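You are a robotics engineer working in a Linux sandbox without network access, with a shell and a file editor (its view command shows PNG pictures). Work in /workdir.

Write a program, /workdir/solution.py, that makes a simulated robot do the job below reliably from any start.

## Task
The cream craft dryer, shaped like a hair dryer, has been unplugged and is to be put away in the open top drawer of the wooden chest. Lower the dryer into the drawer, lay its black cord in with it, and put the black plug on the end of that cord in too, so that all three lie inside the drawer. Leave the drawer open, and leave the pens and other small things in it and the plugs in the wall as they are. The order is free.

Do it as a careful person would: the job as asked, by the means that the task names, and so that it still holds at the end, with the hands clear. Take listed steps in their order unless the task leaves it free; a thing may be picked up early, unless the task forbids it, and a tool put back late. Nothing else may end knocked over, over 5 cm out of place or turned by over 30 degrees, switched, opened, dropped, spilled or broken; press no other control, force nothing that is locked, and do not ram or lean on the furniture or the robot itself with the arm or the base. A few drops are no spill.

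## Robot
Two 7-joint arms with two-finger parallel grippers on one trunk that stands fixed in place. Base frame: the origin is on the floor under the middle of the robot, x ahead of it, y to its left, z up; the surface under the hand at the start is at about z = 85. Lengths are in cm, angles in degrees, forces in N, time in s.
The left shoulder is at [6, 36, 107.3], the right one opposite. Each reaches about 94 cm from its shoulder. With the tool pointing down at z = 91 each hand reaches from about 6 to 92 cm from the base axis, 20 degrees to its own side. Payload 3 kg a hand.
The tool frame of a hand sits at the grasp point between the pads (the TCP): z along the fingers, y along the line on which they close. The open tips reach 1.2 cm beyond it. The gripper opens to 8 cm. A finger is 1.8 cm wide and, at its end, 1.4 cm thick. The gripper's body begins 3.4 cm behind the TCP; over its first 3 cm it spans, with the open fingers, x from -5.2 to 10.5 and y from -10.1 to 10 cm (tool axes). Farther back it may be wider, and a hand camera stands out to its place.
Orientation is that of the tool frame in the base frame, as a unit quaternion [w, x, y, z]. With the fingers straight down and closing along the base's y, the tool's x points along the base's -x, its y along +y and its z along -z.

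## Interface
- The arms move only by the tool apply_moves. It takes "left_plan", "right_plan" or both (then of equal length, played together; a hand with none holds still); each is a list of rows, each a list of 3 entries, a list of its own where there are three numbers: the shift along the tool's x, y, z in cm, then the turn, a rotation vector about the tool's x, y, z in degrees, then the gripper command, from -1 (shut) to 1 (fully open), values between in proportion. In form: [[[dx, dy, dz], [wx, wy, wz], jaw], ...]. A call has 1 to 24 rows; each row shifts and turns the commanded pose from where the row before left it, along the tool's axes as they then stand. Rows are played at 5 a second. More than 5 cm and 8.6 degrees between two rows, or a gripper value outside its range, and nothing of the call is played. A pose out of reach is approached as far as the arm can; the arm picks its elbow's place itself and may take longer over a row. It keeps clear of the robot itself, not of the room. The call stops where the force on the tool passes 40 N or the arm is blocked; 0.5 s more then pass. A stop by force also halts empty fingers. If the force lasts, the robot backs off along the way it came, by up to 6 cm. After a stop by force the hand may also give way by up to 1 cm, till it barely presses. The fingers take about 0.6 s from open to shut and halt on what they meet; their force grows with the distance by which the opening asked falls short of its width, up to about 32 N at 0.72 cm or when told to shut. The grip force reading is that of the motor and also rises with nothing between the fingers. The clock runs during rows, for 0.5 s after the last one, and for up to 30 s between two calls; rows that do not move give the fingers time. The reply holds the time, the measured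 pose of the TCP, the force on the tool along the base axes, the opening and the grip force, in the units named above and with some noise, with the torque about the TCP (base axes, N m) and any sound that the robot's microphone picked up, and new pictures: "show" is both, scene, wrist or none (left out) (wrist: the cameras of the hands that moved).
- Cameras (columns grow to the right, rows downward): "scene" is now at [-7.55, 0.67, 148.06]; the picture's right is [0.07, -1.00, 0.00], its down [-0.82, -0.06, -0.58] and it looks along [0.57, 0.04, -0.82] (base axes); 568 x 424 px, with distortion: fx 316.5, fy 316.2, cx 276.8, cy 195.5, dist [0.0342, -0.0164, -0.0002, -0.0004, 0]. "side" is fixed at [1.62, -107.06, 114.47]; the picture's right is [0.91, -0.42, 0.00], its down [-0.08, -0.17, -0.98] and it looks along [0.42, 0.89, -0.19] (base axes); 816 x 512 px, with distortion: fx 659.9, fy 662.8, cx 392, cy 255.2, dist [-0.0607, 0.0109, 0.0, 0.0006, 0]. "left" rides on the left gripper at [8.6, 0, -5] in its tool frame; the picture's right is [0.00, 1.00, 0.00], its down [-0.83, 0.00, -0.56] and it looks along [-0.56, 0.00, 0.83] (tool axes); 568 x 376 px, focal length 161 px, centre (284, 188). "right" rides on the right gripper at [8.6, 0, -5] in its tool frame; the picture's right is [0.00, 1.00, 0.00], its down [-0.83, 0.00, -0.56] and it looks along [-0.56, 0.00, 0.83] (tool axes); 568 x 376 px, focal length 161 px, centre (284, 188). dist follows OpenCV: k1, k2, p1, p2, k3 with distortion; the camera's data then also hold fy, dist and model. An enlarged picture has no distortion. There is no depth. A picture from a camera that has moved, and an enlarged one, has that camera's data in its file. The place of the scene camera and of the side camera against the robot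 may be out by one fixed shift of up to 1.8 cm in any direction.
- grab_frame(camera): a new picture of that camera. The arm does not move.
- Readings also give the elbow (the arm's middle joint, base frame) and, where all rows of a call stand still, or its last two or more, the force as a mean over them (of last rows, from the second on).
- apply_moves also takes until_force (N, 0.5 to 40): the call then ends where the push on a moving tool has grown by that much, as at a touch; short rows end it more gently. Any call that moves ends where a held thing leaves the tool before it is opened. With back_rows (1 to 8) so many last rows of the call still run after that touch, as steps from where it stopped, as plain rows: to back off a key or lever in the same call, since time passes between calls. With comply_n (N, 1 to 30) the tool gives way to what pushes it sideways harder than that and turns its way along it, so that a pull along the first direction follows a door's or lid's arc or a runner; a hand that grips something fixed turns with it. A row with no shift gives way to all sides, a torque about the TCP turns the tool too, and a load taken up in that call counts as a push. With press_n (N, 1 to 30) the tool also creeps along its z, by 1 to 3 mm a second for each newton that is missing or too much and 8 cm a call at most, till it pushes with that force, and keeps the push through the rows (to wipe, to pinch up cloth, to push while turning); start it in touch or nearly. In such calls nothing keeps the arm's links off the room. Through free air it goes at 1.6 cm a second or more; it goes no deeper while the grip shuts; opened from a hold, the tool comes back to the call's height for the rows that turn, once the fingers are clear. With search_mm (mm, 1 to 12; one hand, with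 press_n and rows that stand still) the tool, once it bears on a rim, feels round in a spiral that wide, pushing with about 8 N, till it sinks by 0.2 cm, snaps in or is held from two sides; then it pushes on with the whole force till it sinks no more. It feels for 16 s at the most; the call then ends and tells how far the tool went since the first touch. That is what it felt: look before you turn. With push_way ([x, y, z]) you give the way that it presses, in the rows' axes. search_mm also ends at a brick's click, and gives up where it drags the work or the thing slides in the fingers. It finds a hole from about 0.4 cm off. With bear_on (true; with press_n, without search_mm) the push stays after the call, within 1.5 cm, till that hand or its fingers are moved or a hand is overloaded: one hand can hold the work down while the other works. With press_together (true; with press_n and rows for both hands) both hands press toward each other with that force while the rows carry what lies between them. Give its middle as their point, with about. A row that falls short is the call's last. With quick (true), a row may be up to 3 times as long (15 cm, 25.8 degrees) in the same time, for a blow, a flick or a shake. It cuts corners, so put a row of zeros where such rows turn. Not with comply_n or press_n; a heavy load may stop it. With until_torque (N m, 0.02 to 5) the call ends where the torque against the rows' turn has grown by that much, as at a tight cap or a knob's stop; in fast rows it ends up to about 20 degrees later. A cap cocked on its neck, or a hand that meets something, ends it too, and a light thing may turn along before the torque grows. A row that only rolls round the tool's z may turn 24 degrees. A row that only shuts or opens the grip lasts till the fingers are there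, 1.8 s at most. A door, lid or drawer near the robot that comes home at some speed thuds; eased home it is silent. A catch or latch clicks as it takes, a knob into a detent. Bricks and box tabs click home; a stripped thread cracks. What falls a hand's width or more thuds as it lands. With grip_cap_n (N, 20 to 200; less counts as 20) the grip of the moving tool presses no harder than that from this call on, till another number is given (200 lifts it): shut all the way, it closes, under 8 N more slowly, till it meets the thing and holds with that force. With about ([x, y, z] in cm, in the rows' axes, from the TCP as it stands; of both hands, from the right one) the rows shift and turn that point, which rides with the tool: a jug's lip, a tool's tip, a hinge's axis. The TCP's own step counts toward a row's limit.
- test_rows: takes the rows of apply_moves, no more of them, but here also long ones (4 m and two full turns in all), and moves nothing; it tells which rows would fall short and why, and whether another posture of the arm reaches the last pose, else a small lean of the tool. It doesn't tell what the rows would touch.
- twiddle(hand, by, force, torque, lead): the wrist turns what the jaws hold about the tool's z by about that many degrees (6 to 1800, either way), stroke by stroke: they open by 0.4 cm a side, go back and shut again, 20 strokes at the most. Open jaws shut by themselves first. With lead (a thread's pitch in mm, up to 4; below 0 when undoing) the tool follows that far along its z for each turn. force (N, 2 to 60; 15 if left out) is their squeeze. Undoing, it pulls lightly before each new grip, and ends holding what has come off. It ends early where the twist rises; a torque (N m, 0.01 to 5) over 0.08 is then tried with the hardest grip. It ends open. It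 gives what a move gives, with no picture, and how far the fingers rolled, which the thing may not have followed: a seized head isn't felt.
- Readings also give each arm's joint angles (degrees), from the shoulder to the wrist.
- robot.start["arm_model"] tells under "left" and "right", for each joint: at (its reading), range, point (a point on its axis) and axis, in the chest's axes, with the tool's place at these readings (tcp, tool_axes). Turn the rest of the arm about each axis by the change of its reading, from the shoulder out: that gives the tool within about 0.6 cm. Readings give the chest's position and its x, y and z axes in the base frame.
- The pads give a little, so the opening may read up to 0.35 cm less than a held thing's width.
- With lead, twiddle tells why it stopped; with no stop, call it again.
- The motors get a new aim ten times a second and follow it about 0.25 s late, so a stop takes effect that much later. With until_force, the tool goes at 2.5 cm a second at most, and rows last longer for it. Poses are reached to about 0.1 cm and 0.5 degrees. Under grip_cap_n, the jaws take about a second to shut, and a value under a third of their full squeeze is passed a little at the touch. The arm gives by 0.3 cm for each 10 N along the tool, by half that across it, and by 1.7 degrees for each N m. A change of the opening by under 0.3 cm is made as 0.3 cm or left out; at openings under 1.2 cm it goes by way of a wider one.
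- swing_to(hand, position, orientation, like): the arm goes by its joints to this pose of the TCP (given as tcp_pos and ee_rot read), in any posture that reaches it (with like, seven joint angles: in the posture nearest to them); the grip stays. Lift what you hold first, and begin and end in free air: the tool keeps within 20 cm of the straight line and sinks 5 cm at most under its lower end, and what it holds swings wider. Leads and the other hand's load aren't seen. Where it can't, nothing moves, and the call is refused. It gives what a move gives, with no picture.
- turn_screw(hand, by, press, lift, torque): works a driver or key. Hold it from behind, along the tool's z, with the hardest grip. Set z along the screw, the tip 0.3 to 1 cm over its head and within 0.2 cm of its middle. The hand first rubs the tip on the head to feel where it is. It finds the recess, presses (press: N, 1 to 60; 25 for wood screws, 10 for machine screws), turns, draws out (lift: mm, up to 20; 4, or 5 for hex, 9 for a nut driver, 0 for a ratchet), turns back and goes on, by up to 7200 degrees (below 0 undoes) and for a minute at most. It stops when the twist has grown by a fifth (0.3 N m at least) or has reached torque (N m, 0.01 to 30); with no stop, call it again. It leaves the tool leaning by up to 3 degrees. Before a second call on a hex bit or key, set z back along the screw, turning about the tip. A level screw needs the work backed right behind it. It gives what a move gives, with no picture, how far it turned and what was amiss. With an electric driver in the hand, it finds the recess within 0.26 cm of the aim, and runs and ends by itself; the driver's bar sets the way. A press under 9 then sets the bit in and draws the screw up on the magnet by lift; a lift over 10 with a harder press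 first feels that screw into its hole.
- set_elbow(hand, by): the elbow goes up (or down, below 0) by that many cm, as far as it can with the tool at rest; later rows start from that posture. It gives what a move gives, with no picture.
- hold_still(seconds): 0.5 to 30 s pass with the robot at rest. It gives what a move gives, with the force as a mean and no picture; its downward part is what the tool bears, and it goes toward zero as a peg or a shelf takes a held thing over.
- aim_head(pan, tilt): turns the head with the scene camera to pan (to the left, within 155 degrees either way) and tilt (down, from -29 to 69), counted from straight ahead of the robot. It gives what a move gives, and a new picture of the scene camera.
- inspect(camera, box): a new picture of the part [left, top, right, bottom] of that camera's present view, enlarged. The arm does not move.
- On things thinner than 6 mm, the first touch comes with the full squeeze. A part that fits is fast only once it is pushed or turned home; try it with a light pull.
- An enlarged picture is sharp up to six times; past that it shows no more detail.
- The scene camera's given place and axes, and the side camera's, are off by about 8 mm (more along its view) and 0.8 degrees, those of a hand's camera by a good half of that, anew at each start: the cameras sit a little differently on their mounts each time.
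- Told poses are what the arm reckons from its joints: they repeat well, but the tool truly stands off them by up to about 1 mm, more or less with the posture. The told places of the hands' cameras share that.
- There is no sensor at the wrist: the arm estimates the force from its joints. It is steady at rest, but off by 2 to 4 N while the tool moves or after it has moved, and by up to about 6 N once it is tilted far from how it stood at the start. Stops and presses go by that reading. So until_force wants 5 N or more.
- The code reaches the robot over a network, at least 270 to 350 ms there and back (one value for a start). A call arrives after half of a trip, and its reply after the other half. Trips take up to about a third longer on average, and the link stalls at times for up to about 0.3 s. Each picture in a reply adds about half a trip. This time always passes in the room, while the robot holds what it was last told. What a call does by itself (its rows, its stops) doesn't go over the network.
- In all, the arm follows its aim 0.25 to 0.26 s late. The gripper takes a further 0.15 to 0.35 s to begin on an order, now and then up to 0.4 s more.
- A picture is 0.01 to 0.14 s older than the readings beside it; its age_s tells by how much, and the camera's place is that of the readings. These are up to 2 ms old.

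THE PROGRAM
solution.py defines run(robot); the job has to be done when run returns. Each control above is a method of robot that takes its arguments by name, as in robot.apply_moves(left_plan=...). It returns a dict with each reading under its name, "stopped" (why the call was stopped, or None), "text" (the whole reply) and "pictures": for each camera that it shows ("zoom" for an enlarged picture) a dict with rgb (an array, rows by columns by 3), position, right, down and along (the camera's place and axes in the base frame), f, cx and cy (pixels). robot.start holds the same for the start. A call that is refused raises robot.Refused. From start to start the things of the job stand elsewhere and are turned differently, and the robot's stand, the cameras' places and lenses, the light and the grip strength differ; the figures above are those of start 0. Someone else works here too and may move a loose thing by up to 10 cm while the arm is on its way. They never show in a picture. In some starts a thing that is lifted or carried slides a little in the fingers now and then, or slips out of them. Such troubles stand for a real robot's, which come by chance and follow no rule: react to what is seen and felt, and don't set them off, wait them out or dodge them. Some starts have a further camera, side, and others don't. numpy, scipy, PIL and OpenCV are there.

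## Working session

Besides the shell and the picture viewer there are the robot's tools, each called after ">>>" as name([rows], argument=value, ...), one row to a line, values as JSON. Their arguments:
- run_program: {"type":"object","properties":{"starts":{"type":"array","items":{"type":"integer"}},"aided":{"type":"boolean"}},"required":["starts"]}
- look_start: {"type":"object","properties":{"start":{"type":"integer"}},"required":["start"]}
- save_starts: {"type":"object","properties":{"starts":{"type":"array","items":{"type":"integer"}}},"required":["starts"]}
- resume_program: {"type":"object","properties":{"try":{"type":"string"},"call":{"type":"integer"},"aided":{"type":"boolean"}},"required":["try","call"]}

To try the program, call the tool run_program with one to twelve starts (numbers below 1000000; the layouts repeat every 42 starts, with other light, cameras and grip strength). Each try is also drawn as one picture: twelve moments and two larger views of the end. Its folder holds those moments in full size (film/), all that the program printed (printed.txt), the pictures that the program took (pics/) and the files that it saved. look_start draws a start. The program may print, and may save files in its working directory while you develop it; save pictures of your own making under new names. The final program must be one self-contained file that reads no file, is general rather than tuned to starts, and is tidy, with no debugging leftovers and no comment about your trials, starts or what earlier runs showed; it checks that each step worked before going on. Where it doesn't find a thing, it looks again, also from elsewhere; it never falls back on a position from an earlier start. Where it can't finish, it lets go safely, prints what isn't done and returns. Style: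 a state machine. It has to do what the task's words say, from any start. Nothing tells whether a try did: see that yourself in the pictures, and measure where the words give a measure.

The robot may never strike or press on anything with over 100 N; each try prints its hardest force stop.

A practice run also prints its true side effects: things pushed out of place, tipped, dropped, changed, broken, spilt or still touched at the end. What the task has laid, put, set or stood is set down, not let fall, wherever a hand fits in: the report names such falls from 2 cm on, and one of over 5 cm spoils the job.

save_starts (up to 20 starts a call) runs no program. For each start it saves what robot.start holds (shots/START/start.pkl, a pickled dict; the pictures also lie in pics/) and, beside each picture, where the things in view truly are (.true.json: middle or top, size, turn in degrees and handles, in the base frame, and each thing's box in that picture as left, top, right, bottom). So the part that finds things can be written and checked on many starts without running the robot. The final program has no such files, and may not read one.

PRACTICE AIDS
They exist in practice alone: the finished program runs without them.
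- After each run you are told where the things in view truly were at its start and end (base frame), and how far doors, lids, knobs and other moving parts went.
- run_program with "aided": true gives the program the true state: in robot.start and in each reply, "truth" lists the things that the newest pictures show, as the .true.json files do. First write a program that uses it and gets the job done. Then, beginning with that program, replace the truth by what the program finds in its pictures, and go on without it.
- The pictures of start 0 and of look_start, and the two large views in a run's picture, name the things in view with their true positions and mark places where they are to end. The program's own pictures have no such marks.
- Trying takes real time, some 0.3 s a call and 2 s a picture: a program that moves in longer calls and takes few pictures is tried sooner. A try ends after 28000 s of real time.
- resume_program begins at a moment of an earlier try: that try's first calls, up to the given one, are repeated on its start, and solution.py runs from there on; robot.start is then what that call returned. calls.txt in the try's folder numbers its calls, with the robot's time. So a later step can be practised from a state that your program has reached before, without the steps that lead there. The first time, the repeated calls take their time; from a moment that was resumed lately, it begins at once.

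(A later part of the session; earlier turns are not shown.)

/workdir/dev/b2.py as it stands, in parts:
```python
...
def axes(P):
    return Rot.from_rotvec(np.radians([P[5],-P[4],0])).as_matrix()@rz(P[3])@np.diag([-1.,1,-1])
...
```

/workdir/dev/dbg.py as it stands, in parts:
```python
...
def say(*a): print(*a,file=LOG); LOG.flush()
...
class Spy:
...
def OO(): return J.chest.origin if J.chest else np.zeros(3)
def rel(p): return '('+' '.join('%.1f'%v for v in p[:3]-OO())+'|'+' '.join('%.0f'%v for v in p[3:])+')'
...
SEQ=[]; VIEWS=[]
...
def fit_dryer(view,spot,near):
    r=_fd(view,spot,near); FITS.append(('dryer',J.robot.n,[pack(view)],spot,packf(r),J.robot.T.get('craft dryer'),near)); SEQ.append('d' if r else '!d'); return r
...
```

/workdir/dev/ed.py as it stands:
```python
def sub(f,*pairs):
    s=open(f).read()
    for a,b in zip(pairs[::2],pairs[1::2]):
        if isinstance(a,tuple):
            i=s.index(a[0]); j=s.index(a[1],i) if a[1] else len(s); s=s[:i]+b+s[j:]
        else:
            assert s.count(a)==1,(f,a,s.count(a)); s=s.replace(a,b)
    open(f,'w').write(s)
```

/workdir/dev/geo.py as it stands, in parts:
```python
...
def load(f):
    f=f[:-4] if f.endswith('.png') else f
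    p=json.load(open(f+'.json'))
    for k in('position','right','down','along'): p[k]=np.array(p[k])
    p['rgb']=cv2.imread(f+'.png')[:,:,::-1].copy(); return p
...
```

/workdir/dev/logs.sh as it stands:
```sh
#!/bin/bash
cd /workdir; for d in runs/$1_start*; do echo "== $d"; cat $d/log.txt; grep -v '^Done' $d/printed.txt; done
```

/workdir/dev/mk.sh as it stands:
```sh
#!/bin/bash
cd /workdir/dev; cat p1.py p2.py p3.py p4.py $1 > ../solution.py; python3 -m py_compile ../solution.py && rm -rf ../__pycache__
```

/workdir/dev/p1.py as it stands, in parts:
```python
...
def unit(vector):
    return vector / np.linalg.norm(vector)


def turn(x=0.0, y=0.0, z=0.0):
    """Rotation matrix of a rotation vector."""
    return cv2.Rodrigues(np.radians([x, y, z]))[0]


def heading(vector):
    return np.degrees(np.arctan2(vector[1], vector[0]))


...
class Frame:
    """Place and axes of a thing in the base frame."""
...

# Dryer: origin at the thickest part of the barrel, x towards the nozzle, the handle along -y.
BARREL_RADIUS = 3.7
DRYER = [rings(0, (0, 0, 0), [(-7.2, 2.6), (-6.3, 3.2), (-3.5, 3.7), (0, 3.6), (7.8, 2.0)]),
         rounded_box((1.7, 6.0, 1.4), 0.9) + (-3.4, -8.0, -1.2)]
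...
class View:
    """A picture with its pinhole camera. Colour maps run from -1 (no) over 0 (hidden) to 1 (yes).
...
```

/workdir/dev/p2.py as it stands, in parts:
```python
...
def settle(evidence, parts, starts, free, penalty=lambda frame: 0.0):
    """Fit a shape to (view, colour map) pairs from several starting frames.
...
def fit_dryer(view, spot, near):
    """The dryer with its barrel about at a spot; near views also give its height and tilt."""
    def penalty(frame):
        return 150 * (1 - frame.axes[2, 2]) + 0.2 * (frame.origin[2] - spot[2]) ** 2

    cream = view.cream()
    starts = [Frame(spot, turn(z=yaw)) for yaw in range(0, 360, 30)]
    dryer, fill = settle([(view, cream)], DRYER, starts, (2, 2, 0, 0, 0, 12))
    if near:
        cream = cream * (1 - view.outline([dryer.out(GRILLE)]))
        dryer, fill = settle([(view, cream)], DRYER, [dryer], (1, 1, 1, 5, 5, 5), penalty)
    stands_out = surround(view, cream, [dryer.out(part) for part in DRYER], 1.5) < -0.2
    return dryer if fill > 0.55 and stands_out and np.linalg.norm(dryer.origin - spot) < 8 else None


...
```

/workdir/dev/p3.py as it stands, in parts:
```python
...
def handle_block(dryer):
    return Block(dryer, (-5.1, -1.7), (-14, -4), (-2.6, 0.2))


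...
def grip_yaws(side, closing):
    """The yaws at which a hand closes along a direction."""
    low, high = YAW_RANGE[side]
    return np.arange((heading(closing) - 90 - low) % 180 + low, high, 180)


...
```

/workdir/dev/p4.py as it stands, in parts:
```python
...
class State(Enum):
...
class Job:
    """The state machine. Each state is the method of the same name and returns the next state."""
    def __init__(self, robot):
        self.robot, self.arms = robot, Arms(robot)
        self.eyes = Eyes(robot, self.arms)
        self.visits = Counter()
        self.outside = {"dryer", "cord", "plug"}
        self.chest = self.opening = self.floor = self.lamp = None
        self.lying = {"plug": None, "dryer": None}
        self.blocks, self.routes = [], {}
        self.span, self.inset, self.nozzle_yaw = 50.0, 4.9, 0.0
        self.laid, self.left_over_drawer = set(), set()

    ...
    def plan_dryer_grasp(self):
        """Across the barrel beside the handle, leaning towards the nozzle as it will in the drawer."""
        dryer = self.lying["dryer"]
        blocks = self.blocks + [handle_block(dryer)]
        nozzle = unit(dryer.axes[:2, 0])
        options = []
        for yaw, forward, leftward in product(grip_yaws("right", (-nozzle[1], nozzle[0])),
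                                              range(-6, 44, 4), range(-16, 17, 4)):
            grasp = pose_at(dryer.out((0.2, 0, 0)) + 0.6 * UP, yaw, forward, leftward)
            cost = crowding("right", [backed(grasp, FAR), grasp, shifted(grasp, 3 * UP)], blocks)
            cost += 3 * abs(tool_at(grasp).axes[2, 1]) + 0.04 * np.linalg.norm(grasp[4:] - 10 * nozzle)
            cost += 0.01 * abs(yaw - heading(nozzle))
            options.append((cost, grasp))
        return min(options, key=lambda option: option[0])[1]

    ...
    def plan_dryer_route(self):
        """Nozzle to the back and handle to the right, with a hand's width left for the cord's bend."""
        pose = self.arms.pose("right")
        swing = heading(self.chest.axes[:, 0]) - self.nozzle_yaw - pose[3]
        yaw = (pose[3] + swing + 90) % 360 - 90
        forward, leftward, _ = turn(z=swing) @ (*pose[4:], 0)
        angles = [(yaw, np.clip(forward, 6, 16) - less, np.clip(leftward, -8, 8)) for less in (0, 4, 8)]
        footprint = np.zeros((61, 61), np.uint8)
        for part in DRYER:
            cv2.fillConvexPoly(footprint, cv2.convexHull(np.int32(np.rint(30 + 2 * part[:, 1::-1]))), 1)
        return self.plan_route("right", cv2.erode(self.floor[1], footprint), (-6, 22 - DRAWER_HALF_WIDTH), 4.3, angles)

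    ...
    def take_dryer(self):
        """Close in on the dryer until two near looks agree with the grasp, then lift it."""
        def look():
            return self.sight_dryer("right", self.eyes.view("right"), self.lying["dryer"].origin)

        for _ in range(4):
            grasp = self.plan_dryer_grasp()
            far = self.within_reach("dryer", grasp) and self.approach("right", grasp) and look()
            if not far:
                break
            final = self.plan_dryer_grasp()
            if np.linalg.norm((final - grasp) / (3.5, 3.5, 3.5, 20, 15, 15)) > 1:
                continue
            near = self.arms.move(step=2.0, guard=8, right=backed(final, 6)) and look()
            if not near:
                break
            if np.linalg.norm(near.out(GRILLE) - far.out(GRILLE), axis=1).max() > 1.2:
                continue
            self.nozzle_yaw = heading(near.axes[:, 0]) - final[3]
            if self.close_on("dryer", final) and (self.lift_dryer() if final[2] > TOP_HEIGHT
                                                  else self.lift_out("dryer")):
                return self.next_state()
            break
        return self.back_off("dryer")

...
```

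View /workdir/runs/031_start30/film.png

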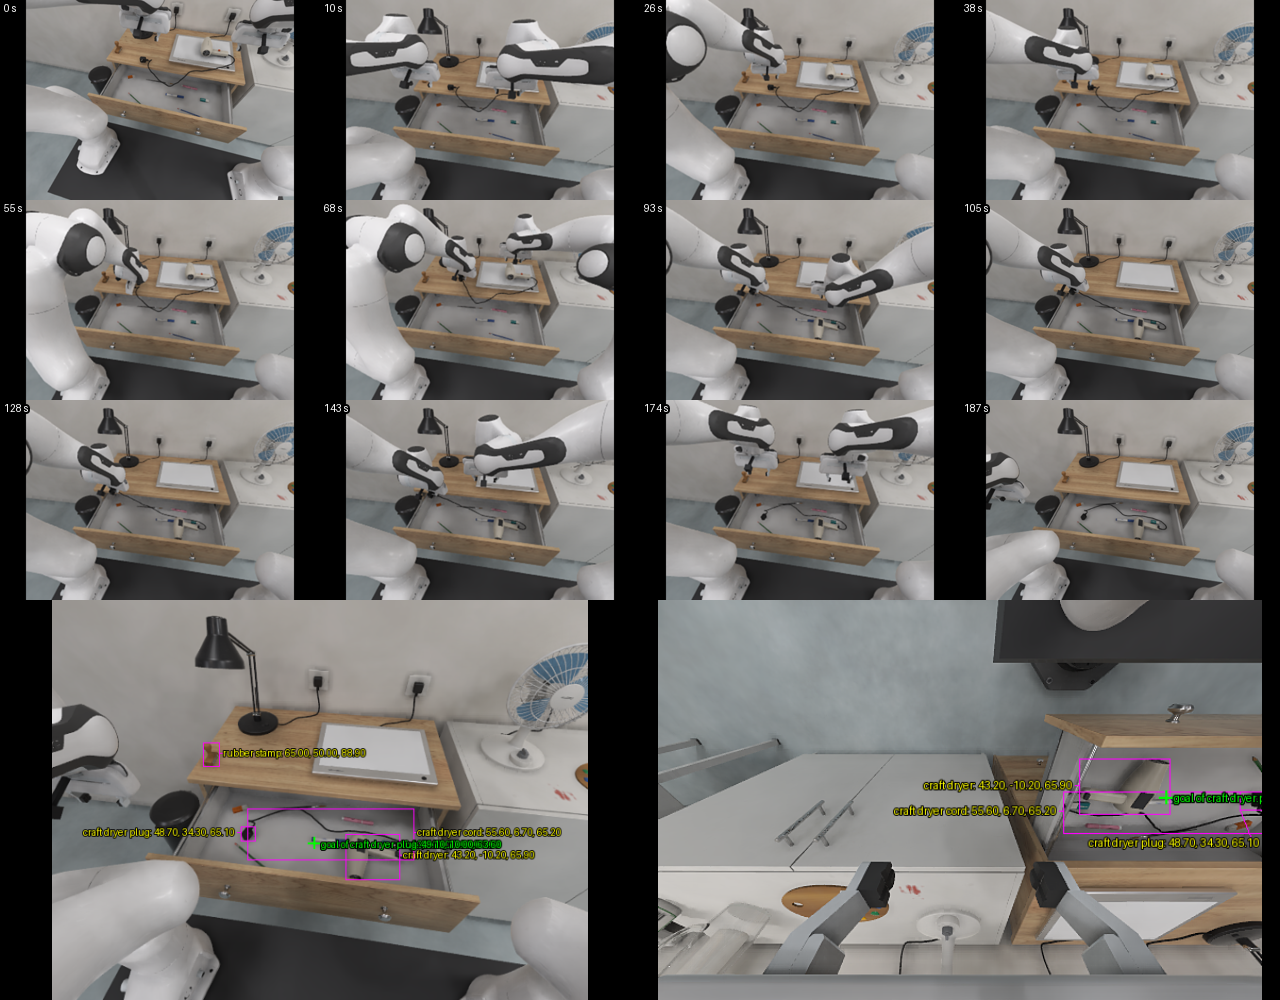

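```bash
cd /workdir; dev/logs.sh 030; cat dev/e6.py; grep -H "held thing left" runs/0*/log.txt | cut -c1-220; ls -d runs/*start30
```

```text
== runs/030_start27
  plug (5.6 21.9 1.9|15 15 5) off [ 0.8  0.3 -0. ] w 3.58 
  dryer (22.6 -20.2 6.6|-1 10 0) off [ 0.1 -0.   0.4] w 7.18 
  TEST DROP left 5
  rel r (-5.5 -17.3 -17.1|0 10 0)   pencil1 3.4 12;
  plug (-12.9 24.2 -19.6|2 -5 0) off [-0.1  0.1 -0.1] w 3.58 
  rel l (-5.7 23.7 -19.5|2 4 -0)   pencil1 3.4 12;
  d p SURVEY@13 p p TAKE_P@23 d d TAKE_D@30 CARRY@31 done LOWER@36 LOWER@37 SET_DO@42 p FIND@45 p p TAKE_P@57 d FIND@59 CARRY@60 LOWER@61 SET_DO@68 p FIND@71 CHECK@78 t=198
  END pencil1 3.4 12; cordtop 65.6 plug (-5.4 23.8 -19.5|) ok
== runs/030_start28
  plug (11.9 17.5 2.0|-57 -5 10) off [ 0.1 -0.  -0.1] w 3.56 
  dryer (22.6 -20.1 6.5|-1 10 0) off [0.3 0.  0.3] w 7.16 
  TEST DROP right 2
  rel l (-5.7 22.7 -19.6|-15 4 0)   pencil0 1.5 4;
  dryer (-7.6 -20.5 -16.8|-7 10 0) off [ 0.1 -0.   0.6] w 7.16 
  STOP 59 146.8 stopped in row 4 (right hand): the held thing left the tool; ('r', [-9.0, -20.6, -10.2], [0.2, -0.1, 2.4], 2.2)
  rel r (-9.0 -20.6 -10.3|-6 10 0)   pencil1 0.4 2; pencil0 1.8 -4;
  dryer (-7.6 -20.9 -16.9|-5 10 0) off [0.2 0.  0.6] w 7.2 
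  rel r (-5.5 -17.2 -17.0|0 10 1)   pencil1 2.0 18; pencil0 1.0 6;
  d p SURVEY@13 p p TAKE_P@24 d d TAKE_D@31 CARRY@32 done LOWER@37 LOWER@38 SET_DO@45 p FIND@48 d FIND@50 d d TAKE_D@64 d FIND@66 d d TAKE_D@76 CARRY@77 LOWER@78 SET_DO@83 d FIND@85 CHECK@92 t=234
  END pencil1 2.0 18; pencil0 1.0 6; cordtop 65.6 plug (-6.1 23.1 -19.4|) ok
== runs/030_start29
  plug (8.6 11.9 1.8|-65 0 0) off [ 0.   0.  -0.2] w 3.55 
  dryer (22.3 -19.8 6.5|-0 10 0) off [0.1 0.  0.3] w 7.18 
  TEST DROP left 7
  rel r (-5.9 -17.2 -17.1|-0 10 0)   pencil1 1.5 2;
  plug (-9.3 28.2 -19.6|-28 0 0) off [-0.   0.2 -0.3] w 3.94 
  rel l (-5.9 23.7 -19.5|-15 4 -0)   pencil1 1.5 2; pencil0 0.9 1;
  d p SURVEY@13 p p TAKE_P@24 d d TAKE_D@31 CARRY@32 done LOWER@38 LOWER@39 SET_DO@44 p FIND@47 p p p p TAKE_P@67 d FIND@69 CARRY@70 LOWER@71 SET_DO@78 p FIND@81 CHECK@88 t=219
  END pencil1 1.5 2; pencil0 0.9 1; cordtop 65.9 plug (-6.5 23.3 -19.4|) ok
== runs/030_start32
  plug (7.7 7.0 2.1|-33 0 0) off [ 0.2 -0.1 -0. ] w 3.6 
  dryer (22.3 -19.8 6.4|-1 10 0) off [0.2 0.1 0.2] w 7.17 
  TEST DROP right 6
  rel l (-5.8 23.7 -18.0|-15 4 0)   pencil0 1.5 6;
  dryer (-4.8 -18.4 -16.9|-14 10 -4) off [-0.   0.   0.5] w 7.19 
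  rel r (-5.9 -18.2 -16.9|0 11 -1)   pencil0 1.5 6;
  d p SURVEY@13 p p TAKE_P@23 d d TAKE_D@30 CARRY@31 done LOWER@37 LOWER@38 SET_DO@47 p FIND@50 d FIND@52 d d TAKE_D@62 CARRY@63 LOWER@64 SET_DO@69 d FIND@71 CHECK@78 t=195
  END pencil0 1.5 6; cordtop 67.2 plug (-6.5 19.2 -19.6|) ok
== runs/030_start34
  plug (16.6 13.5 1.8|29 0 0) off [ 0.5  0.4 -0.1] w 3.57 
  dryer (22.3 -19.7 6.6|-1 10 0) off [-0.   0.   0.4] w 7.2 
  TEST DROP left 1
  rel r (-5.9 -17.3 -17.1|-0 10 0)  
  plug (-8.9 15.7 -19.6|39 0 0) off [ 0.6  0.5 -0.1] w 3.57 
  rel l (-5.9 23.8 -19.5|15 4 0)  
  d p SURVEY@13 p p TAKE_P@24 d d TAKE_D@31 CARRY@32 done LOWER@37 LOWER@38 SET_DO@43 p FIND@46 p p TAKE_P@59 d FIND@61 CARRY@62 LOWER@63 SET_DO@70 p FIND@73 CHECK@80 t=201
  END cordtop 65.6 plug (-6.4 23.7 -19.5|) ok
== runs/030_start39
  plug (24.6 13.3 1.8|56 0 0) off [ 0.3  0.6 -0.1] w 3.56 
  dryer (22.4 -20.3 6.4|-1 10 0) off [0.2 0.  0.2] w 7.19 
  TEST DROP left 2
  rel r (-6.7 -17.3 -17.3|-0 10 0)   pencil1 0.5 9;
  STOP 56 142.2 stopped in row 12 (left hand): the arm was blocked (forearm  ('l', [-10.7, 21.2, -18.0], [-1.6, 1.4, -0.7], 6.14)
  plug (-9.7 21.1 -19.1|-84 10 -10) off [0.1 0.3 0.4] w 6.14 MISSED
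  STOP 72 182.8 stopped in row 12 (left hand): the arm was blocked (forearm  ('l', [-9.9, 21.3, -18.4], [-3.7, 1.0, 0.6], 6.14)
  plug (-9.7 21.1 -19.1|-84 10 -10) off [-0.   0.3  0.4] w 3.76 
  rel l (-5.8 23.7 -18.3|-15 4 -0)   pencil1 0.5 9; pencil0 1.3 6;
  d p SURVEY@13 p p TAKE_P@24 d d TAKE_D@31 CARRY@32 done LOWER@37 LOWER@38 SET_DO@43 p FIND@46 p p TAKE_P@60 p FIND@63 p p TAKE_P@77 d FIND@79 CARRY@80 LOWER@81 SET_DO@90 p FIND@93 CHECK@100 t=249
  END pencil1 0.5 9; pencil0 0.8 6; cordtop 65.8 plug (-6.7 23.7 -19.5|) ok

_ga=Spy.__getattr__
def ga(s,n):
    f=_ga(s,n)
    def g(**k):
        if n=='apply_moves' and J.visits[State.LOWER]==1 and 'done' not in SEQ and 'left_plan' in k and 'right_plan' in k:
            SEQ.append('done'); h=int(abs(s.start['left_tcp_pos'][0])*100); side='left' if h%3 else 'right'; m=1+h%7
            f(**{a:(b[:m] if 'plan' in a else b) for a,b in k.items()})
            o=f(**{side+'_plan':[[[0,0,0],[0,0,0],1]]*3+[[[0,0,0],[0,0,0],-1]]*3}); say('  TEST DROP',side,m)
            return dict(o,stopped='test')
        return f(**k)
    return g
Spy.__getattr__=ga
runs/013_start38/log.txt:STOPPED 45.5 stopped in row 4 (right hand): the held thing left the tool; the commanded pose is now the measured one
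runs/013_start7/log.txt:STOPPED 13.9 stopped in row 4 (left hand): the held thing left the tool; the commanded pose is now the measured one
runs/013_start7/log.txt:STOPPED 27.5 stopped in row 4 (left hand): the held thing left the tool; the commanded pose is now the measured one
runs/013_start7/log.txt:STOPPED 66.7 stopped in row 3 (right hand): the held thing left the tool; the commanded pose is now the measured one
runs/014_start3/log.txt:STOPPED 39.2 stopped in row 6 (right hand): the held thing left the tool; the comma [ 72.3  -9.7  95.8 180.1] (0.0, 27.0)
runs/014_start38/log.txt:STOPPED 37.0 stopped in row 4 (right hand): the held thing left the tool; the comma [59.2 26.4 93.6 69.8] [ 64.9  -9.9  95.6 180. ] (3.56, 38.1) (2.33, 12.0)
runs/020_start30/log.txt:  STOP 37 72.7 stopped in row 9 (right hand): the held thing left the tool; ('r', [16.6, -18.7, 10.9], [-1.5, 2.0, 11.6], 0.0)
runs/021_start13/log.txt:  STOP 54 113.5 stopped in row 10 (left hand): the held thing left the tool; ('l', [22.9, 14.1, 6.7], [1.7, -0.2, -0.8], 1.19)
runs/021_start30/log.txt:  STOP 35 84.1 stopped in row 10 (left hand): the held thing left the tool; ('l', [-8.6, 22.8, 9.2], [-0.9, -0.4, 1.9], 2.57) ('r', [-6.2, -17.3, 9.1], [3.5, 0.9, -2.3], 7.18)
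runs/026_start1/log.txt:  STOP 31 67.0 stopped in row 6 (right hand): the held thing left the tool; ('r', [19.5, -19.7, 11.0], [-0.2, 0.5, 10.3], 0.0)
runs/028_start18/log.txt:  STOP 32 70.6 stopped in row 2 (right hand): the held thing left the tool; ('l', [8.7, 14.3, 6.4], [0.1, -0.7, 2.3], 3.55) ('r', [11.5, -17.2, 10.8], [0.6, -0.9, 7.8], 1.31)
runs/028_start25/log.txt:  STOP 39 85.9 stopped in row 5 (right hand): the held thing left the tool; ('r', [20.7, -20.2, 10.9], [2.1, 0.9, 13.1], 0.0)
runs/029_start12/log.txt:  STOP 32 73.4 stopped in row 3 (left hand): the held thing left the tool;  ('l', [5.5, 16.1, 6.7], [0.0, -0.3, -0.3], 0.0) ('r', [7.8, -17.8, 10.0], [0.1, -2.5, -4.7], 7.2)
runs/030_start28/log.txt:  STOP 59 146.8 stopped in row 4 (right hand): the held thing left the tool; ('r', [-9.0, -20.6, -10.2], [0.2, -0.1, 2.4], 2.2)
runs/031_start18/log.txt:  STOP 31 70.1 stopped in row 11 (right hand): the held thing left the tool ('r', [13.0, -17.2, 10.9], [-0.5, -1.0, 9.1], 0.0)
runs/031_start30/log.txt:  STOP 39 93.5 stopped in row 11 (right hand): the held thing left the tool ('l', [-7.5, 25.7, 9.2], [-1.8, -1.7, 0.0], 2.36) ('r', [-7.6, -17.3, 9.1], [1.7, 1.3, -0.2], 6.17)
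runs/019_start30
runs/020_start30
runs/021_start30
runs/023_start30
runs/031_start30
```

```bash
cd /workdir/dev; cp p?.py old/; cat fits.py; cat show.py; cat t14.py | head -40
```

```text
from t0 import *
import t0
vals=[]
_s=t0.surround; _t=t0.settle
def sur(*a): v=_s(*a); vals.append(round(float(v),2)); return v
def st(*a): r=_t(*a); vals.append(round(float(r[1]),2)); st.last=r[0]; return r
t0.surround=sur; t0.settle=st
ims=[];labs=[]
for arg in sys.argv[2:]:
    n,*calls=arg.split(':'); F=pickle.load(open(f'../runs/{sys.argv[1]}_start{n}/views.pkl','rb'))['fits']
    for f in F:
        kind,call,vs,spot,res,T=f[:6]
        if (str(call) in calls) if calls and calls[0] not in('plug','dryer') else (kind==calls[0] if calls else res is None):
            vals.clear(); views=[View(*a) for a in vs]; r=fit_plug(views,spot) if kind=='plug' else fit_dryer(views[0],spot,f[6]); F_=st.last
            ims.append(draw(views[-1],[F_.out(p) for p in (PLUG if kind=='plug' else DRYER)])); labs.append(f'{n}:{call} {len(vs)}v {vals} {"ok" if r else "NO"}')
            if T: labs[-1]+=' e%.1f'%np.linalg.norm(F_.origin-T['centre'])
tile(ims,5,310,labels=labs)
import pickle,sys,glob,cv2,numpy as np
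def data(s,run='019'): return pickle.load(open(f'/workdir/runs/{run}_start{s}/data.pkl','rb'))
def tile(ims,cols,W,out='/workdir/dev/t.png',labels=None):
    o=[]
    for i,im in enumerate(ims):
        if im.dtype!=np.uint8: im=np.clip(im*127+128,0,255).astype(np.uint8)
        if im.ndim==2: im=np.dstack([im]*3)
        k=W/im.shape[1]; im=cv2.resize(np.ascontiguousarray(im[:,:,::-1]),(W,int(im.shape[0]*k)),interpolation=cv2.INTER_AREA if k<1 else cv2.INTER_LINEAR)
        if labels: cv2.putText(im,str(labels[i]),(3,14),0,.45,(0,0,255),1)
        o.append(im)
    rows=[]
    for i in range(0,len(o),cols):
        r=o[i:i+cols]; H=max(a.shape[0] for a in r)
        r=[np.vstack([a,np.zeros((H-a.shape[0],W,3),np.uint8)]) for a in r]+[np.zeros((H,W,3),np.uint8)]*(cols-len(r))
        rows.append(np.hstack(r))
    cv2.imwrite(out,np.vstack(rows))
exec(open('../solution.py').read())
import pickle,time
class A:
    def pose(s,side): return PARKED[side]
j=Job.__new__(Job); j.arms=A(); j.opening=26; j.outside=set(); j.visits=Counter(); j.laid=set()
j.chest=Frame((55,15,85),np.eye(3)); j.blocks=chest_blocks(j.chest,26)
t=time.time()
for x in (-21,-17,-13,-9,-5,-2):
    out=[]
    for yaw in range(0,180,30):
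        j.lying={'plug':Frame(j.chest.out((x,20,FLOOR+1.9)),turn(z=yaw)),'dryer':None}; g,_=j.plan_plug_grasp()
        out.append('%d(%.0f %.0f %.0f)'%(j.within_reach('plug',g),*g[3:]))
    o2=[]
    for yaw in (-60,-30,0,30,60):
        j.lying={'dryer':Frame(j.chest.out((x,-17,FLOOR+3.7)),turn(z=yaw))}; g=j.plan_dryer_grasp(); o2.append('%d'%j.within_reach('dryer',g))
    print(x,*out,'dryer',*o2)
print((time.time()-t)/66)
```

```bash
cd /workdir/dev; cat t0.py; python3 - <<'E'
from ed import sub
sub('p2.py','''    starts = [Frame(spot, turn(z=yaw)) for yaw in range(0, 360, 30)]
    dryer, fill = settle([(view, cream)], DRYER, starts''','''    starts = [Frame(spot, turn(z=yaw) * (1, side, 1)) for yaw in range(0, 360, 30) for side in (1, -1)]
    dryer, fill = settle([(view, cream)], DRYER, starts''')
E
./mk.sh dbg.py; rm -f t.png; python3 fits.py 031 30:dryer
```

```text
from show import *
exec(open('p1.py').read()+open('p2.py').read())
S=(4,5,6,9,13,16,19,26,30,33)
def tool(o,h): q=o[h+'_ee_rot']; return Frame(o[h+'_tcp_pos'],Rotation.from_quat([*q[1:],q[0]]).as_matrix())
class Run:
    def __init__(s,n):
        s.D=D=data(n); s.n=n; s.O=D['O']
        s.c={h:pad_correction([D['start']['pictures'][h],D['over']['pictures'][h]],tool(D['over'],h)) for h in('left','right')}
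        s.T={t['name']:t for k in D if isinstance(D[k],dict) for t in D[k].get('truth',[])}
        s.chest=Frame(s.O+[55,10,85],np.eye(3)); s.dryer=Frame(s.O+[77.2,-10,90.9],np.eye(3))
        s.tone={}; s.shift=0
        s.shift=s.chest.origin-find_chest(s.view('scene','scene')).origin
        for k,h in(('scene','scene'),('over','left'),('over','right')): s.tone[h]=s.view(k,h).balance(s.chest.out(grid((-15,-2),(-30,30),FLOOR,1)))
    def view(s,k,h,z=None):
        o=s.D[k]; pic=s.D[z]['pictures']['zoom'] if z else o['pictures'][h]
        if z: 
            pic=dict(pic); w=s.__dict__.get('W',284); a=w/pic['rgb'].shape[1]; pic['rgb']=cv2.resize(pic['rgb'],None,fx=a,fy=a,interpolation=cv2.INTER_AREA)
            for q in('f','cx','cy'): pic[q]*=a
        if h=='scene': return View(pic,s.shift,(),s.tone.get(h))
        t=tool(o,h); return View(pic,t.axes@s.c[h],[t.out(p) for p in(PALM,finger(1,8),finger(-1,8))],s.tone.get(h))
def draw(v,parts,im=None,col=(255,0,0)):
    im=(v.rgb-1).clip(0,255).astype(np.uint8) if im is None else im
    for p in parts:
        cv2.polylines(im,[cv2.convexHull((np.clip(v.project(p),-4000,4000)*16).astype(np.int32))],True,col,1,shift=4)
    return im
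```

View /workdir/dev/t.png

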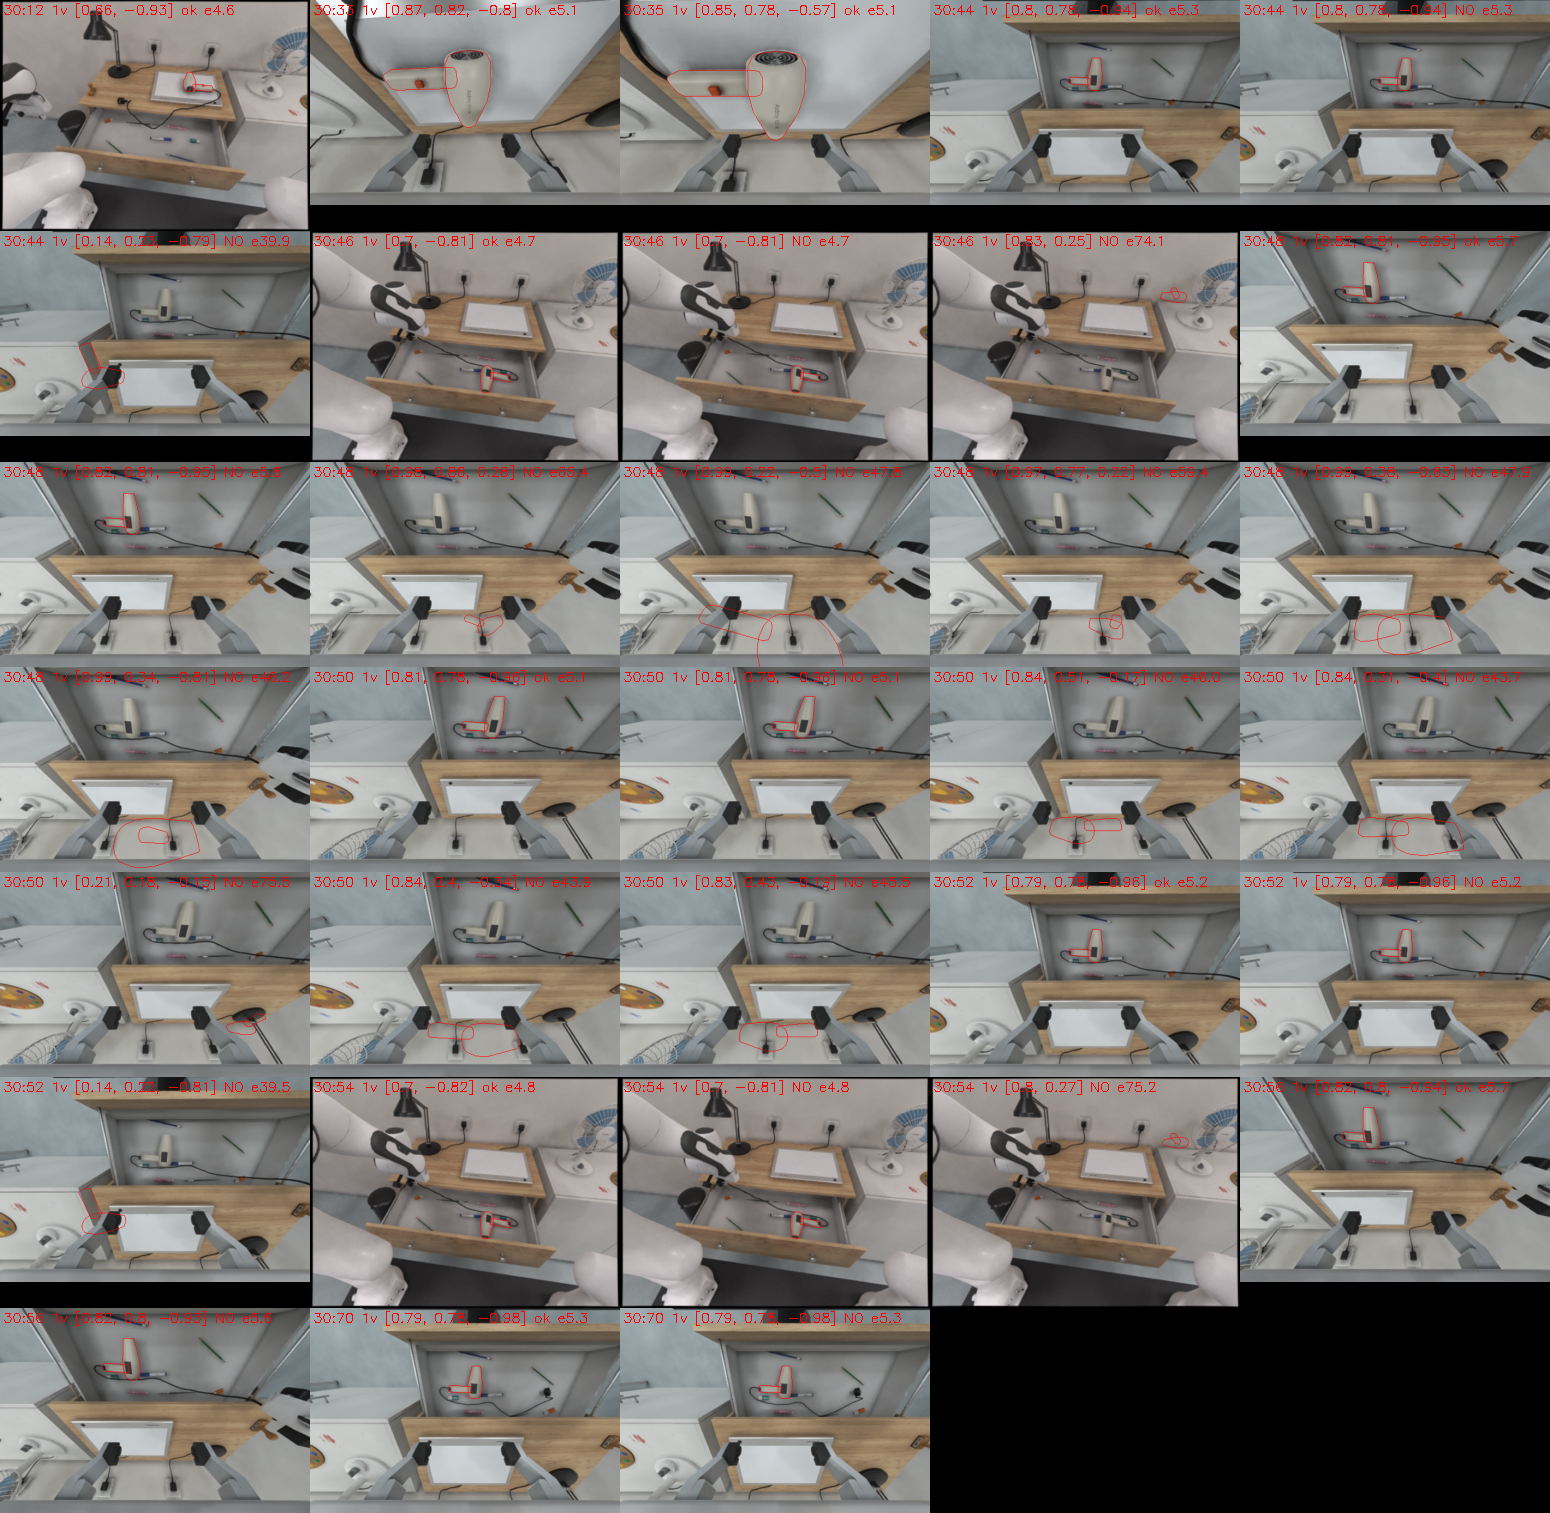

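```bash
cd /workdir/dev; cat > t15.py <<'E'
from t0 import *
import time
from multiprocessing import Pool
def one(d):
    out=[]
    for f in pickle.load(open(d+'/views.pkl','rb'))['fits']:
        kind,call,vs,spot,res,T=f[:6]
        if kind!='dryer' or res is None: continue
        t=time.time(); r=fit_dryer(View(*vs[0]),spot,f[6]); t=time.time()-t
        if r is None: out.append(f'{call}:LOST'); continue
        e=np.linalg.norm(r.origin-res[0]); a=(heading(r.axes[:,0])-heading(res[1][:,0])+180)%360-180
        if np.linalg.det(r.axes)<0 or e>.5 or abs(a)>4: out.append(f'{call}:{"near" if f[6] else "far"} det{np.linalg.det(r.axes):.0f} e{e:.1f} a{a:.0f}')
    return d[8:],out
if __name__=='__main__':
    with Pool(2) as p:
        for r in p.imap(one,sorted(glob.glob('../runs/02[68]_start*')+glob.glob('../runs/03[01]_start*'))):
            if r[1]: print(r)
E
time python3 t15.py
```

```text
('031_start30', ['56:LOST', '70:LOST'])
real	1m22.129s
user	2m37.712s
sys	0m2.191s
```

```bash
cd /workdir/dev; python3 - <<'E'
from ed import sub
sub('p1.py','''# Dryer: origin at the thickest part of the barrel, x towards the nozzle, the handle along -y.
''','''# Dryer: origin at the thickest part of the barrel, x towards the nozzle, the handle along -y, z up.
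# Lying on its other side it is the mirror image, so its frame is then left-handed.
''')
sub('p4.py',
'''        self.span, self.inset, self.nozzle_yaw = 50.0, 4.9, 0.0
''','''        self.span, self.inset = 50.0, 4.9
        self.dryer_in_hand = None
''',
'''        """Across the barrel beside the handle, leaning towards the nozzle as it will in the drawer."""
        dryer = self.lying["dryer"]
        blocks = self.blocks + [handle_block(dryer)]
        nozzle = unit(dryer.axes[:2, 0])
        options = []
        for yaw, forward, leftward in product(grip_yaws("right", (-nozzle[1], nozzle[0])),
                                              range(-6, 44, 4), range(-16, 17, 4)):
''','''        """Across the barrel beside the handle, leaning along the barrel as it will in the drawer."""
        dryer = self.lying["dryer"]
        blocks = self.blocks + [handle_block(dryer)]
        along = unit(dryer.axes[:2, 0]) * np.linalg.det(dryer.axes)
        options = []
        for yaw, forward, leftward in product(grip_yaws("right", (-along[1], along[0])),
                                              range(-6, 44, 4), range(-16, 17, 4)):
''',
'''np.linalg.norm(grasp[4:] - 10 * nozzle)
            cost += 0.01 * abs(yaw - heading(nozzle))
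''','''np.linalg.norm(grasp[4:] - 10 * along)
            cost += 0.01 * abs(yaw - heading(along))
''',
'''        """Nozzle to the back and handle to the right, with a hand's width left for the cord's bend."""
        pose = self.arms.pose("right")
        swing = heading(self.chest.axes[:, 0]) - self.nozzle_yaw - pose[3]
''','''        """Handle to the right, with a hand's width left there for the cord's bend."""
        pose, mirror = self.arms.pose("right"), np.linalg.det(self.dryer_in_hand)
        swing = heading(self.chest.axes[:, 0]) - heading(mirror * self.dryer_in_hand[:, 0]) - pose[3]
''',
'''np.int32(np.rint(30 + 2 * part[:, 1::-1]))), 1)''','''np.int32(np.rint(30 + part[:, 1::-1] * (2, 2 * mirror)))), 1)''',
'''            self.nozzle_yaw = heading(near.axes[:, 0]) - final[3]
''','''            self.dryer_in_hand = turn(z=-final[3]) @ near.axes
''')
E
./mk.sh dbg.py
```

```text
(no output)
```

>>> run_program(starts=[30], aided=true)

```text
start 30: the program ran to its end; ended at 148 s after 64 calls; force stops 0; side effects: none; picture: runs/032_start30/film.png
truly, at the start (base frame, cm): craft dryer middle [77.5, -15.1, 90.9], turned 0.0 degrees; top craft chest drawer inside top [49.2, 10.0, 63.6], turned -90.0 degrees; craft dryer cord middle [57.5, -1.0, 85.1]; craft dryer plug middle [57.2, 29.4, 87.2], turned -149.0 degrees; light box power button middle [63.8, -24.5, 87.2], slid to -0.0 (shut 0.0, open 0.2); dryer switch middle [73.8, -17.8, 91.5], slid to 0.0 (shut 0.0, open 1.4); light box middle [77.8, -8.0, 86.1], turned -90.0 degrees; desk fan vanes middle [81.1, -59.0, 111.5], turned to 0.0 degrees (shut 0.0, open 180.0); rubber stamp middle [65.0, 50.0, 88.9], turned 0.0 degrees; eraser middle [51.9, -17.1, 64.1],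 turned -91.0 degrees
truly, at the end (base frame, cm): craft dryer middle [49.2, -12.7, 67.2], turned 0.0 degrees; top craft chest drawer inside top [49.2, 10.0, 63.6], turned -90.0 degrees; craft dryer cord middle [42.0, 4.6, 64.3]; craft dryer plug middle [50.7, 35.5, 65.7], turned -110.0 degrees; rubber stamp middle [65.0, 50.0, 88.9], turned 0.0 degrees
truly, parts that move: light box power button slides from 0 (shut) to 2 (open) mm: -0 at the start, -0 to -0 on the way, -0 at the end; dryer switch slides from 0 (shut) to 14 (open) mm: 0 at the start, 0 to 0 on the way, 0 at the end; desk fan vanes turns from 0 (shut) to 180 (open) degrees: 0 at the start, 0 to 0 on the way, 0 at the end; top craft chest drawer slides from 0 (shut) to 393 (open) mm: 300 at the start, 300 to 300 on the way, 300 at the end; desk lamp switch slides from 0 (shut) to 2 (open) mm: -0 at the start, -0 to -0 on the way, -0 at the end; middle craft chest drawer slides from 0 (shut) to 393 (open) mm: 0 at the start, 0 to 0 on the way, 0 at the end
Done: the dryer, its cord and its plug lie inside the drawer.
```

```bash
cd /workdir/dev; cat > e7.py <<'E'

_run=run; _init=Job.__init__
def init(j,robot):
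    _init(j,robot); j.laid={'plug'}; j.left_over_drawer={'left','right'}
Job.__init__=init
def run(robot):
    robot.start['pictures']={h:robot.grab_frame(camera=h)['pictures'][h] for h in('left','right')}
    _run(robot)
E
cat dbg.py e7.py > /tmp/x.py; ./mk.sh /tmp/x.py
```

```text
(no output)
```

>>> resume_program(try="031_start30", call=77, aided=true)

```text
start 30: the program ran to its end; ended at 291 s after 43 calls; force stops 0; side effects: none; picture: runs/033_start30/film.png
truly, at the start (base frame, cm): craft dryer middle [77.5, -15.1, 90.9], turned 0.0 degrees; top craft chest drawer inside top [49.2, 10.0, 63.6], turned -90.0 degrees; craft dryer cord middle [57.5, -1.0, 85.1]; craft dryer plug middle [57.2, 29.4, 87.2], turned -149.0 degrees; light box power button middle [63.8, -24.5, 87.2], slid to -0.0 (shut 0.0, open 0.2); dryer switch middle [73.8, -17.8, 91.5], slid to 0.0 (shut 0.0, open 1.4); light box middle [77.8, -8.0, 86.1], turned -90.0 degrees; desk fan vanes middle [81.1, -59.0, 111.5], turned to 0.0 degrees (shut 0.0, open 180.0); rubber stamp middle [65.0, 50.0, 88.9], turned 0.0 degrees; eraser middle [51.9, -17.1, 64.1], turned -91.0 degrees
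truly, at the end (base frame, cm): craft dryer middle [49.0, -12.9, 66.2], turned 180.0 degrees; top craft chest drawer inside top [49.1, 10.0, 63.6], turned -90.0 degrees; craft dryer cord middle [56.4, 4.9, 65.4]; craft dryer plug middle [48.9, 33.9, 65.1], turned 24.0 degrees; rubber stamp middle [65.0, 50.0, 88.9], turned 0.0 degrees
truly, parts that move: light box power button slides from 0 (shut) to 2 (open) mm: -0 at the start, -0 to -0 on the way, -0 at the end; dryer switch slides from 0 (shut) to 14 (open) mm: 0 at the start, 0 to 0.2 on the way, 0.2 at the end; desk fan vanes turns from 0 (shut) to 180 (open) degrees: 0 at the start, 0 to 0 on the way, 0 at the end; top craft chest drawer slides from 0 (shut) to 393 (open) mm: 300 at the start, 300 to 300.8 on the way, 300.8 at the end; desk lamp switch slides from 0 (shut) to 2 (open) mm: -0 at the start, -0 to -0 on the way, -0 at the end; middle craft chest drawer slides from 0 (shut) to 393 (open) mm: 0 at the start, 0 to 0 on the way, 0 at the end
Done: the dryer, its cord and its plug lie inside the drawer.
```

```bash
cd /workdir/dev; cat ../runs/033_start30/log.txt; cat > t16.py <<'E'
from show import *
for d in sys.argv[1:]:
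    print(d)
    for f in pickle.load(open(f'../runs/{d}/views.pkl','rb'))['fits']:
        kind,call,vs,spot,res,T=f[:6]
        if kind=='plug' and res is not None: print(' ',call,len(vs),'fit',res[0].round(1),'x',res[1][:,0].round(2),'y',res[1][:,1].round(2),'true',T and (T['centre'],T['yaw']))
E
python3 t16.py 031_start13 031_start16; sed -n 13,24p ../runs/031_start13/calls.txt; python3 - <<'E'
import pickle,glob,numpy as np
for d in sorted(glob.glob('../runs/02[4-9]_start*')+glob.glob('../runs/03*_start*')):
    try: F=pickle.load(open(d+'/views.pkl','rb'))['fits']
    except Exception as e: continue
    for kind in('plug','dryer'):
        P=[(f[1],np.array(f[5]['centre'])) for f in F if f[0]==kind and f[5] and f[5]['centre'][2]>85]
        for (a,p),(b,q) in zip(P,P[1:]):
            if np.linalg.norm(p-q)>1.0: print(d[8:],kind,a,b,p,q)
E
```

```text
  dryer (-11.9 -15.0 -16.4|-2 6 0) off [ 0.2 10.1  2.4] w 7.09 
  rel r (-6.1 -17.2 -16.0|-0 6 0)   eraser0 0.7 0; pencil0 8.8 -2; art brush 3.7 11;
  d p SURVEY@13 d d TAKE_D@23 CARRY@24 LOWER@25 SET_DO@32 d FIND@34 CHECK@41 t=291
  END eraser0 0.7 0; pencil0 8.8 -2; art brush 3.7 11; cordtop 70.9 plug (-6.4 24.3 -19.9|) ok
031_start13
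  13 1 fit [87.3 28.7 88.1] x [ 0.59 -0.76  0.28] y [ 0.81  0.53 -0.27] true ([87.2, 27.3, 86.9], 89.0)
  16 1 fit [88.5 28.  86.9] x [ 0.23  0.97 -0.04] y [-0.89  0.23  0.4 ] true ([87.2, 27.3, 86.9], 89.0)
  24 1 fit [87.8 27.4 87.8] x [-0.23 -0.97  0.09] y [ 0.86 -0.24 -0.46] true ([87.2, 27.3, 86.9], 89.0)
  27 1 fit [88.3 27.5 86.6] x [-0.54 -0.84  0.04] y [ 0.15 -0.04  0.99] true ([87.2, 27.3, 86.9], 89.0)
  30 2 fit [88.  27.3 87.6] x [ 0.02 -1.   -0.09] y [ 0.89  0.06 -0.46] true ([87.2, 27.3, 86.9], 89.0)
  61 1 fit [49.3 34.1 64.7] x [-0.29  0.96  0.08] y [-0.8  -0.28  0.52] true ([48.4, 33.7, 65.5], 107.0)
031_start16
  13 1 fit [82.5 27.6 88. ] x [-0.18 -0.08 -0.98] y [ 0.98 -0.12 -0.17] true ([84.2, 28.1, 86.8], 77.0)
  16 1 fit [85.2 29.1 86.3] x [-0.95 -0.14 -0.28] y [-0.21 -0.36  0.91] true ([84.2, 28.1, 86.8], 77.0)
  19 2 fit [85.  29.  86.5] x [-0.08  0.03 -1.  ] y [ 0.97 -0.21 -0.09] true ([84.2, 28.1, 86.8], 77.0)
  22 3 fit [84.7 29.1 86.7] x [-0.07  0.06 -1.  ] y [-0.98  0.2   0.08] true ([84.2, 28.1, 86.8], 77.0)
  25 3 fit [84.7 29.1 86.7] x [-0.07  0.07 -0.99] y [-0.97  0.2   0.09] true ([84.2, 28.1, 86.8], 77.0)
  28 3 fit [84.7 29.1 86.5] x [-1.   -0.02 -0.03] y [-0.02 -0.28  0.96] true ([84.2, 28.1, 86.8], 77.0)
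  31 3 fit [84.6 29.1 86.5] x [-1.   -0.02 -0.04] y [-0.03 -0.27  0.96] true ([84.2, 28.1, 86.8], 77.0)
  35 3 fit [84.7 29.  86.6] x [-0.16  0.06 -0.99] y [-0.95  0.25  0.17] true ([84.2, 28.1, 86.8], 77.0)
  38 3 fit [84.6 29.1 86.6] x [-0.02 -0.   -1.  ] y [-0.98  0.2   0.02] true ([84.2, 28.1, 86.8], 77.0)
  42 1 fit [84.3 28.8 87.4] x [-0.06  0.17 -0.98] y [-0.99  0.1   0.07] true ([84.2, 28.1, 86.8], 77.0)
  45 1 fit [84.2 28.9 87.4] x [ 0.94 -0.34 -0.  ] y [-0.04 -0.11  0.99] true ([84.2, 28.1, 86.8], 77.0)
  48 2 fit [84.5 29.1 86.6] x [-0.97  0.26 -0.  ] y [-0.02 -0.06  1.  ] true ([84.2, 28.1, 86.8], 77.0)
  52 3 fit [84.6 29.1 86.7] x [-0.06  0.02 -1.  ] y [-0.98  0.21  0.06] true ([84.2, 28.1, 86.8], 77.0)
  55 3 fit [84.6 29.1 86.7] x [-0.05  0.01 -1.  ] y [-0.98  0.21  0.06] true ([84.2, 28.1, 86.8], 77.0)
  59 3 fit [84.6 29.1 86.7] x [-0.04  0.02 -1.  ] y [-0.98  0.21  0.04] true ([84.2, 28.1, 86.8], 77.0)
  62 3 fit [84.6 29.1 86.7] x [-0.03  0.03 -1.  ] y [-0.98  0.21  0.04] true ([84.2, 28.1, 86.8], 77.0)
  91 1 fit [48.6 38.2 66.1] x [-0.57  0.2  -0.8 ] y [-0.77  0.22  0.6 ] true ([47.6, 37.7, 65.3], 81.0)
13 22.4 s inspect
14 28.6 s apply_moves
15 28.9 s grab_frame
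16 29.4 s inspect
17 34.0 s apply_moves
18 34.3 s grab_frame
19 35.7 s apply_moves
20 37.3 s apply_moves
21 41.8 s apply_moves
22 44.1 s apply_moves
23 44.4 s grab_frame
24 45.0 s inspect
028_start18 dryer 28 38 [ 77.5 -10.1  90.9] [68.5 -7.7 90.9]
031_start18 dryer 28 37 [ 77.5 -10.1  90.9] [71.1 -7.6 90.9]
031_start31 plug 27 40 [90.4 30.8 87. ] [70.7 27.1 87. ]
```

```bash
cd /workdir/dev; cat > e8.py <<'E'

_ga=Spy.__getattr__
def ga(s,n):
    f=_ga(s,n)
    def g(**k):
        h=int(abs(s.start['left_tcp_pos'][0])*100)
        phase=State.CARRY if h%2 else State.LOWER
        if n=='apply_moves' and J.visits[phase]==1 and 'done' not in SEQ and 'left_plan' in k and 'right_plan' in k:
            SEQ.append('done'); side='left' if (h//2)%3==0 else 'right'; N=len(k['left_plan'])
            m=max(N-(h//6)%6,1) if h%2 else 1+(h//6)%5
            f(**{a:(b[:m] if 'plan' in a else b) for a,b in k.items()})
            o=f(**{side+'_plan':[[[0,0,0],[0,0,0],1]]*3+[[[0,0,0],[0,0,0],-1]]*3}); say('  TEST DROP',side,phase.name,m,N,(np.array(o[side+'_tcp_pos'])-OO()).round(1))
            return dict(o,stopped='test')
        return f(**k)
    return g
Spy.__getattr__=ga
_wr=Job.within_reach
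def wr(j,thing,grasp):
    r=_wr(j,thing,grasp)
    if not r: say('  OUT OF REACH',thing,rel(grasp))
    return r
Job.within_reach=wr
E
cat dbg.py e8.py > /tmp/x.py; ./mk.sh /tmp/x.py
```

```text
(no output)
```

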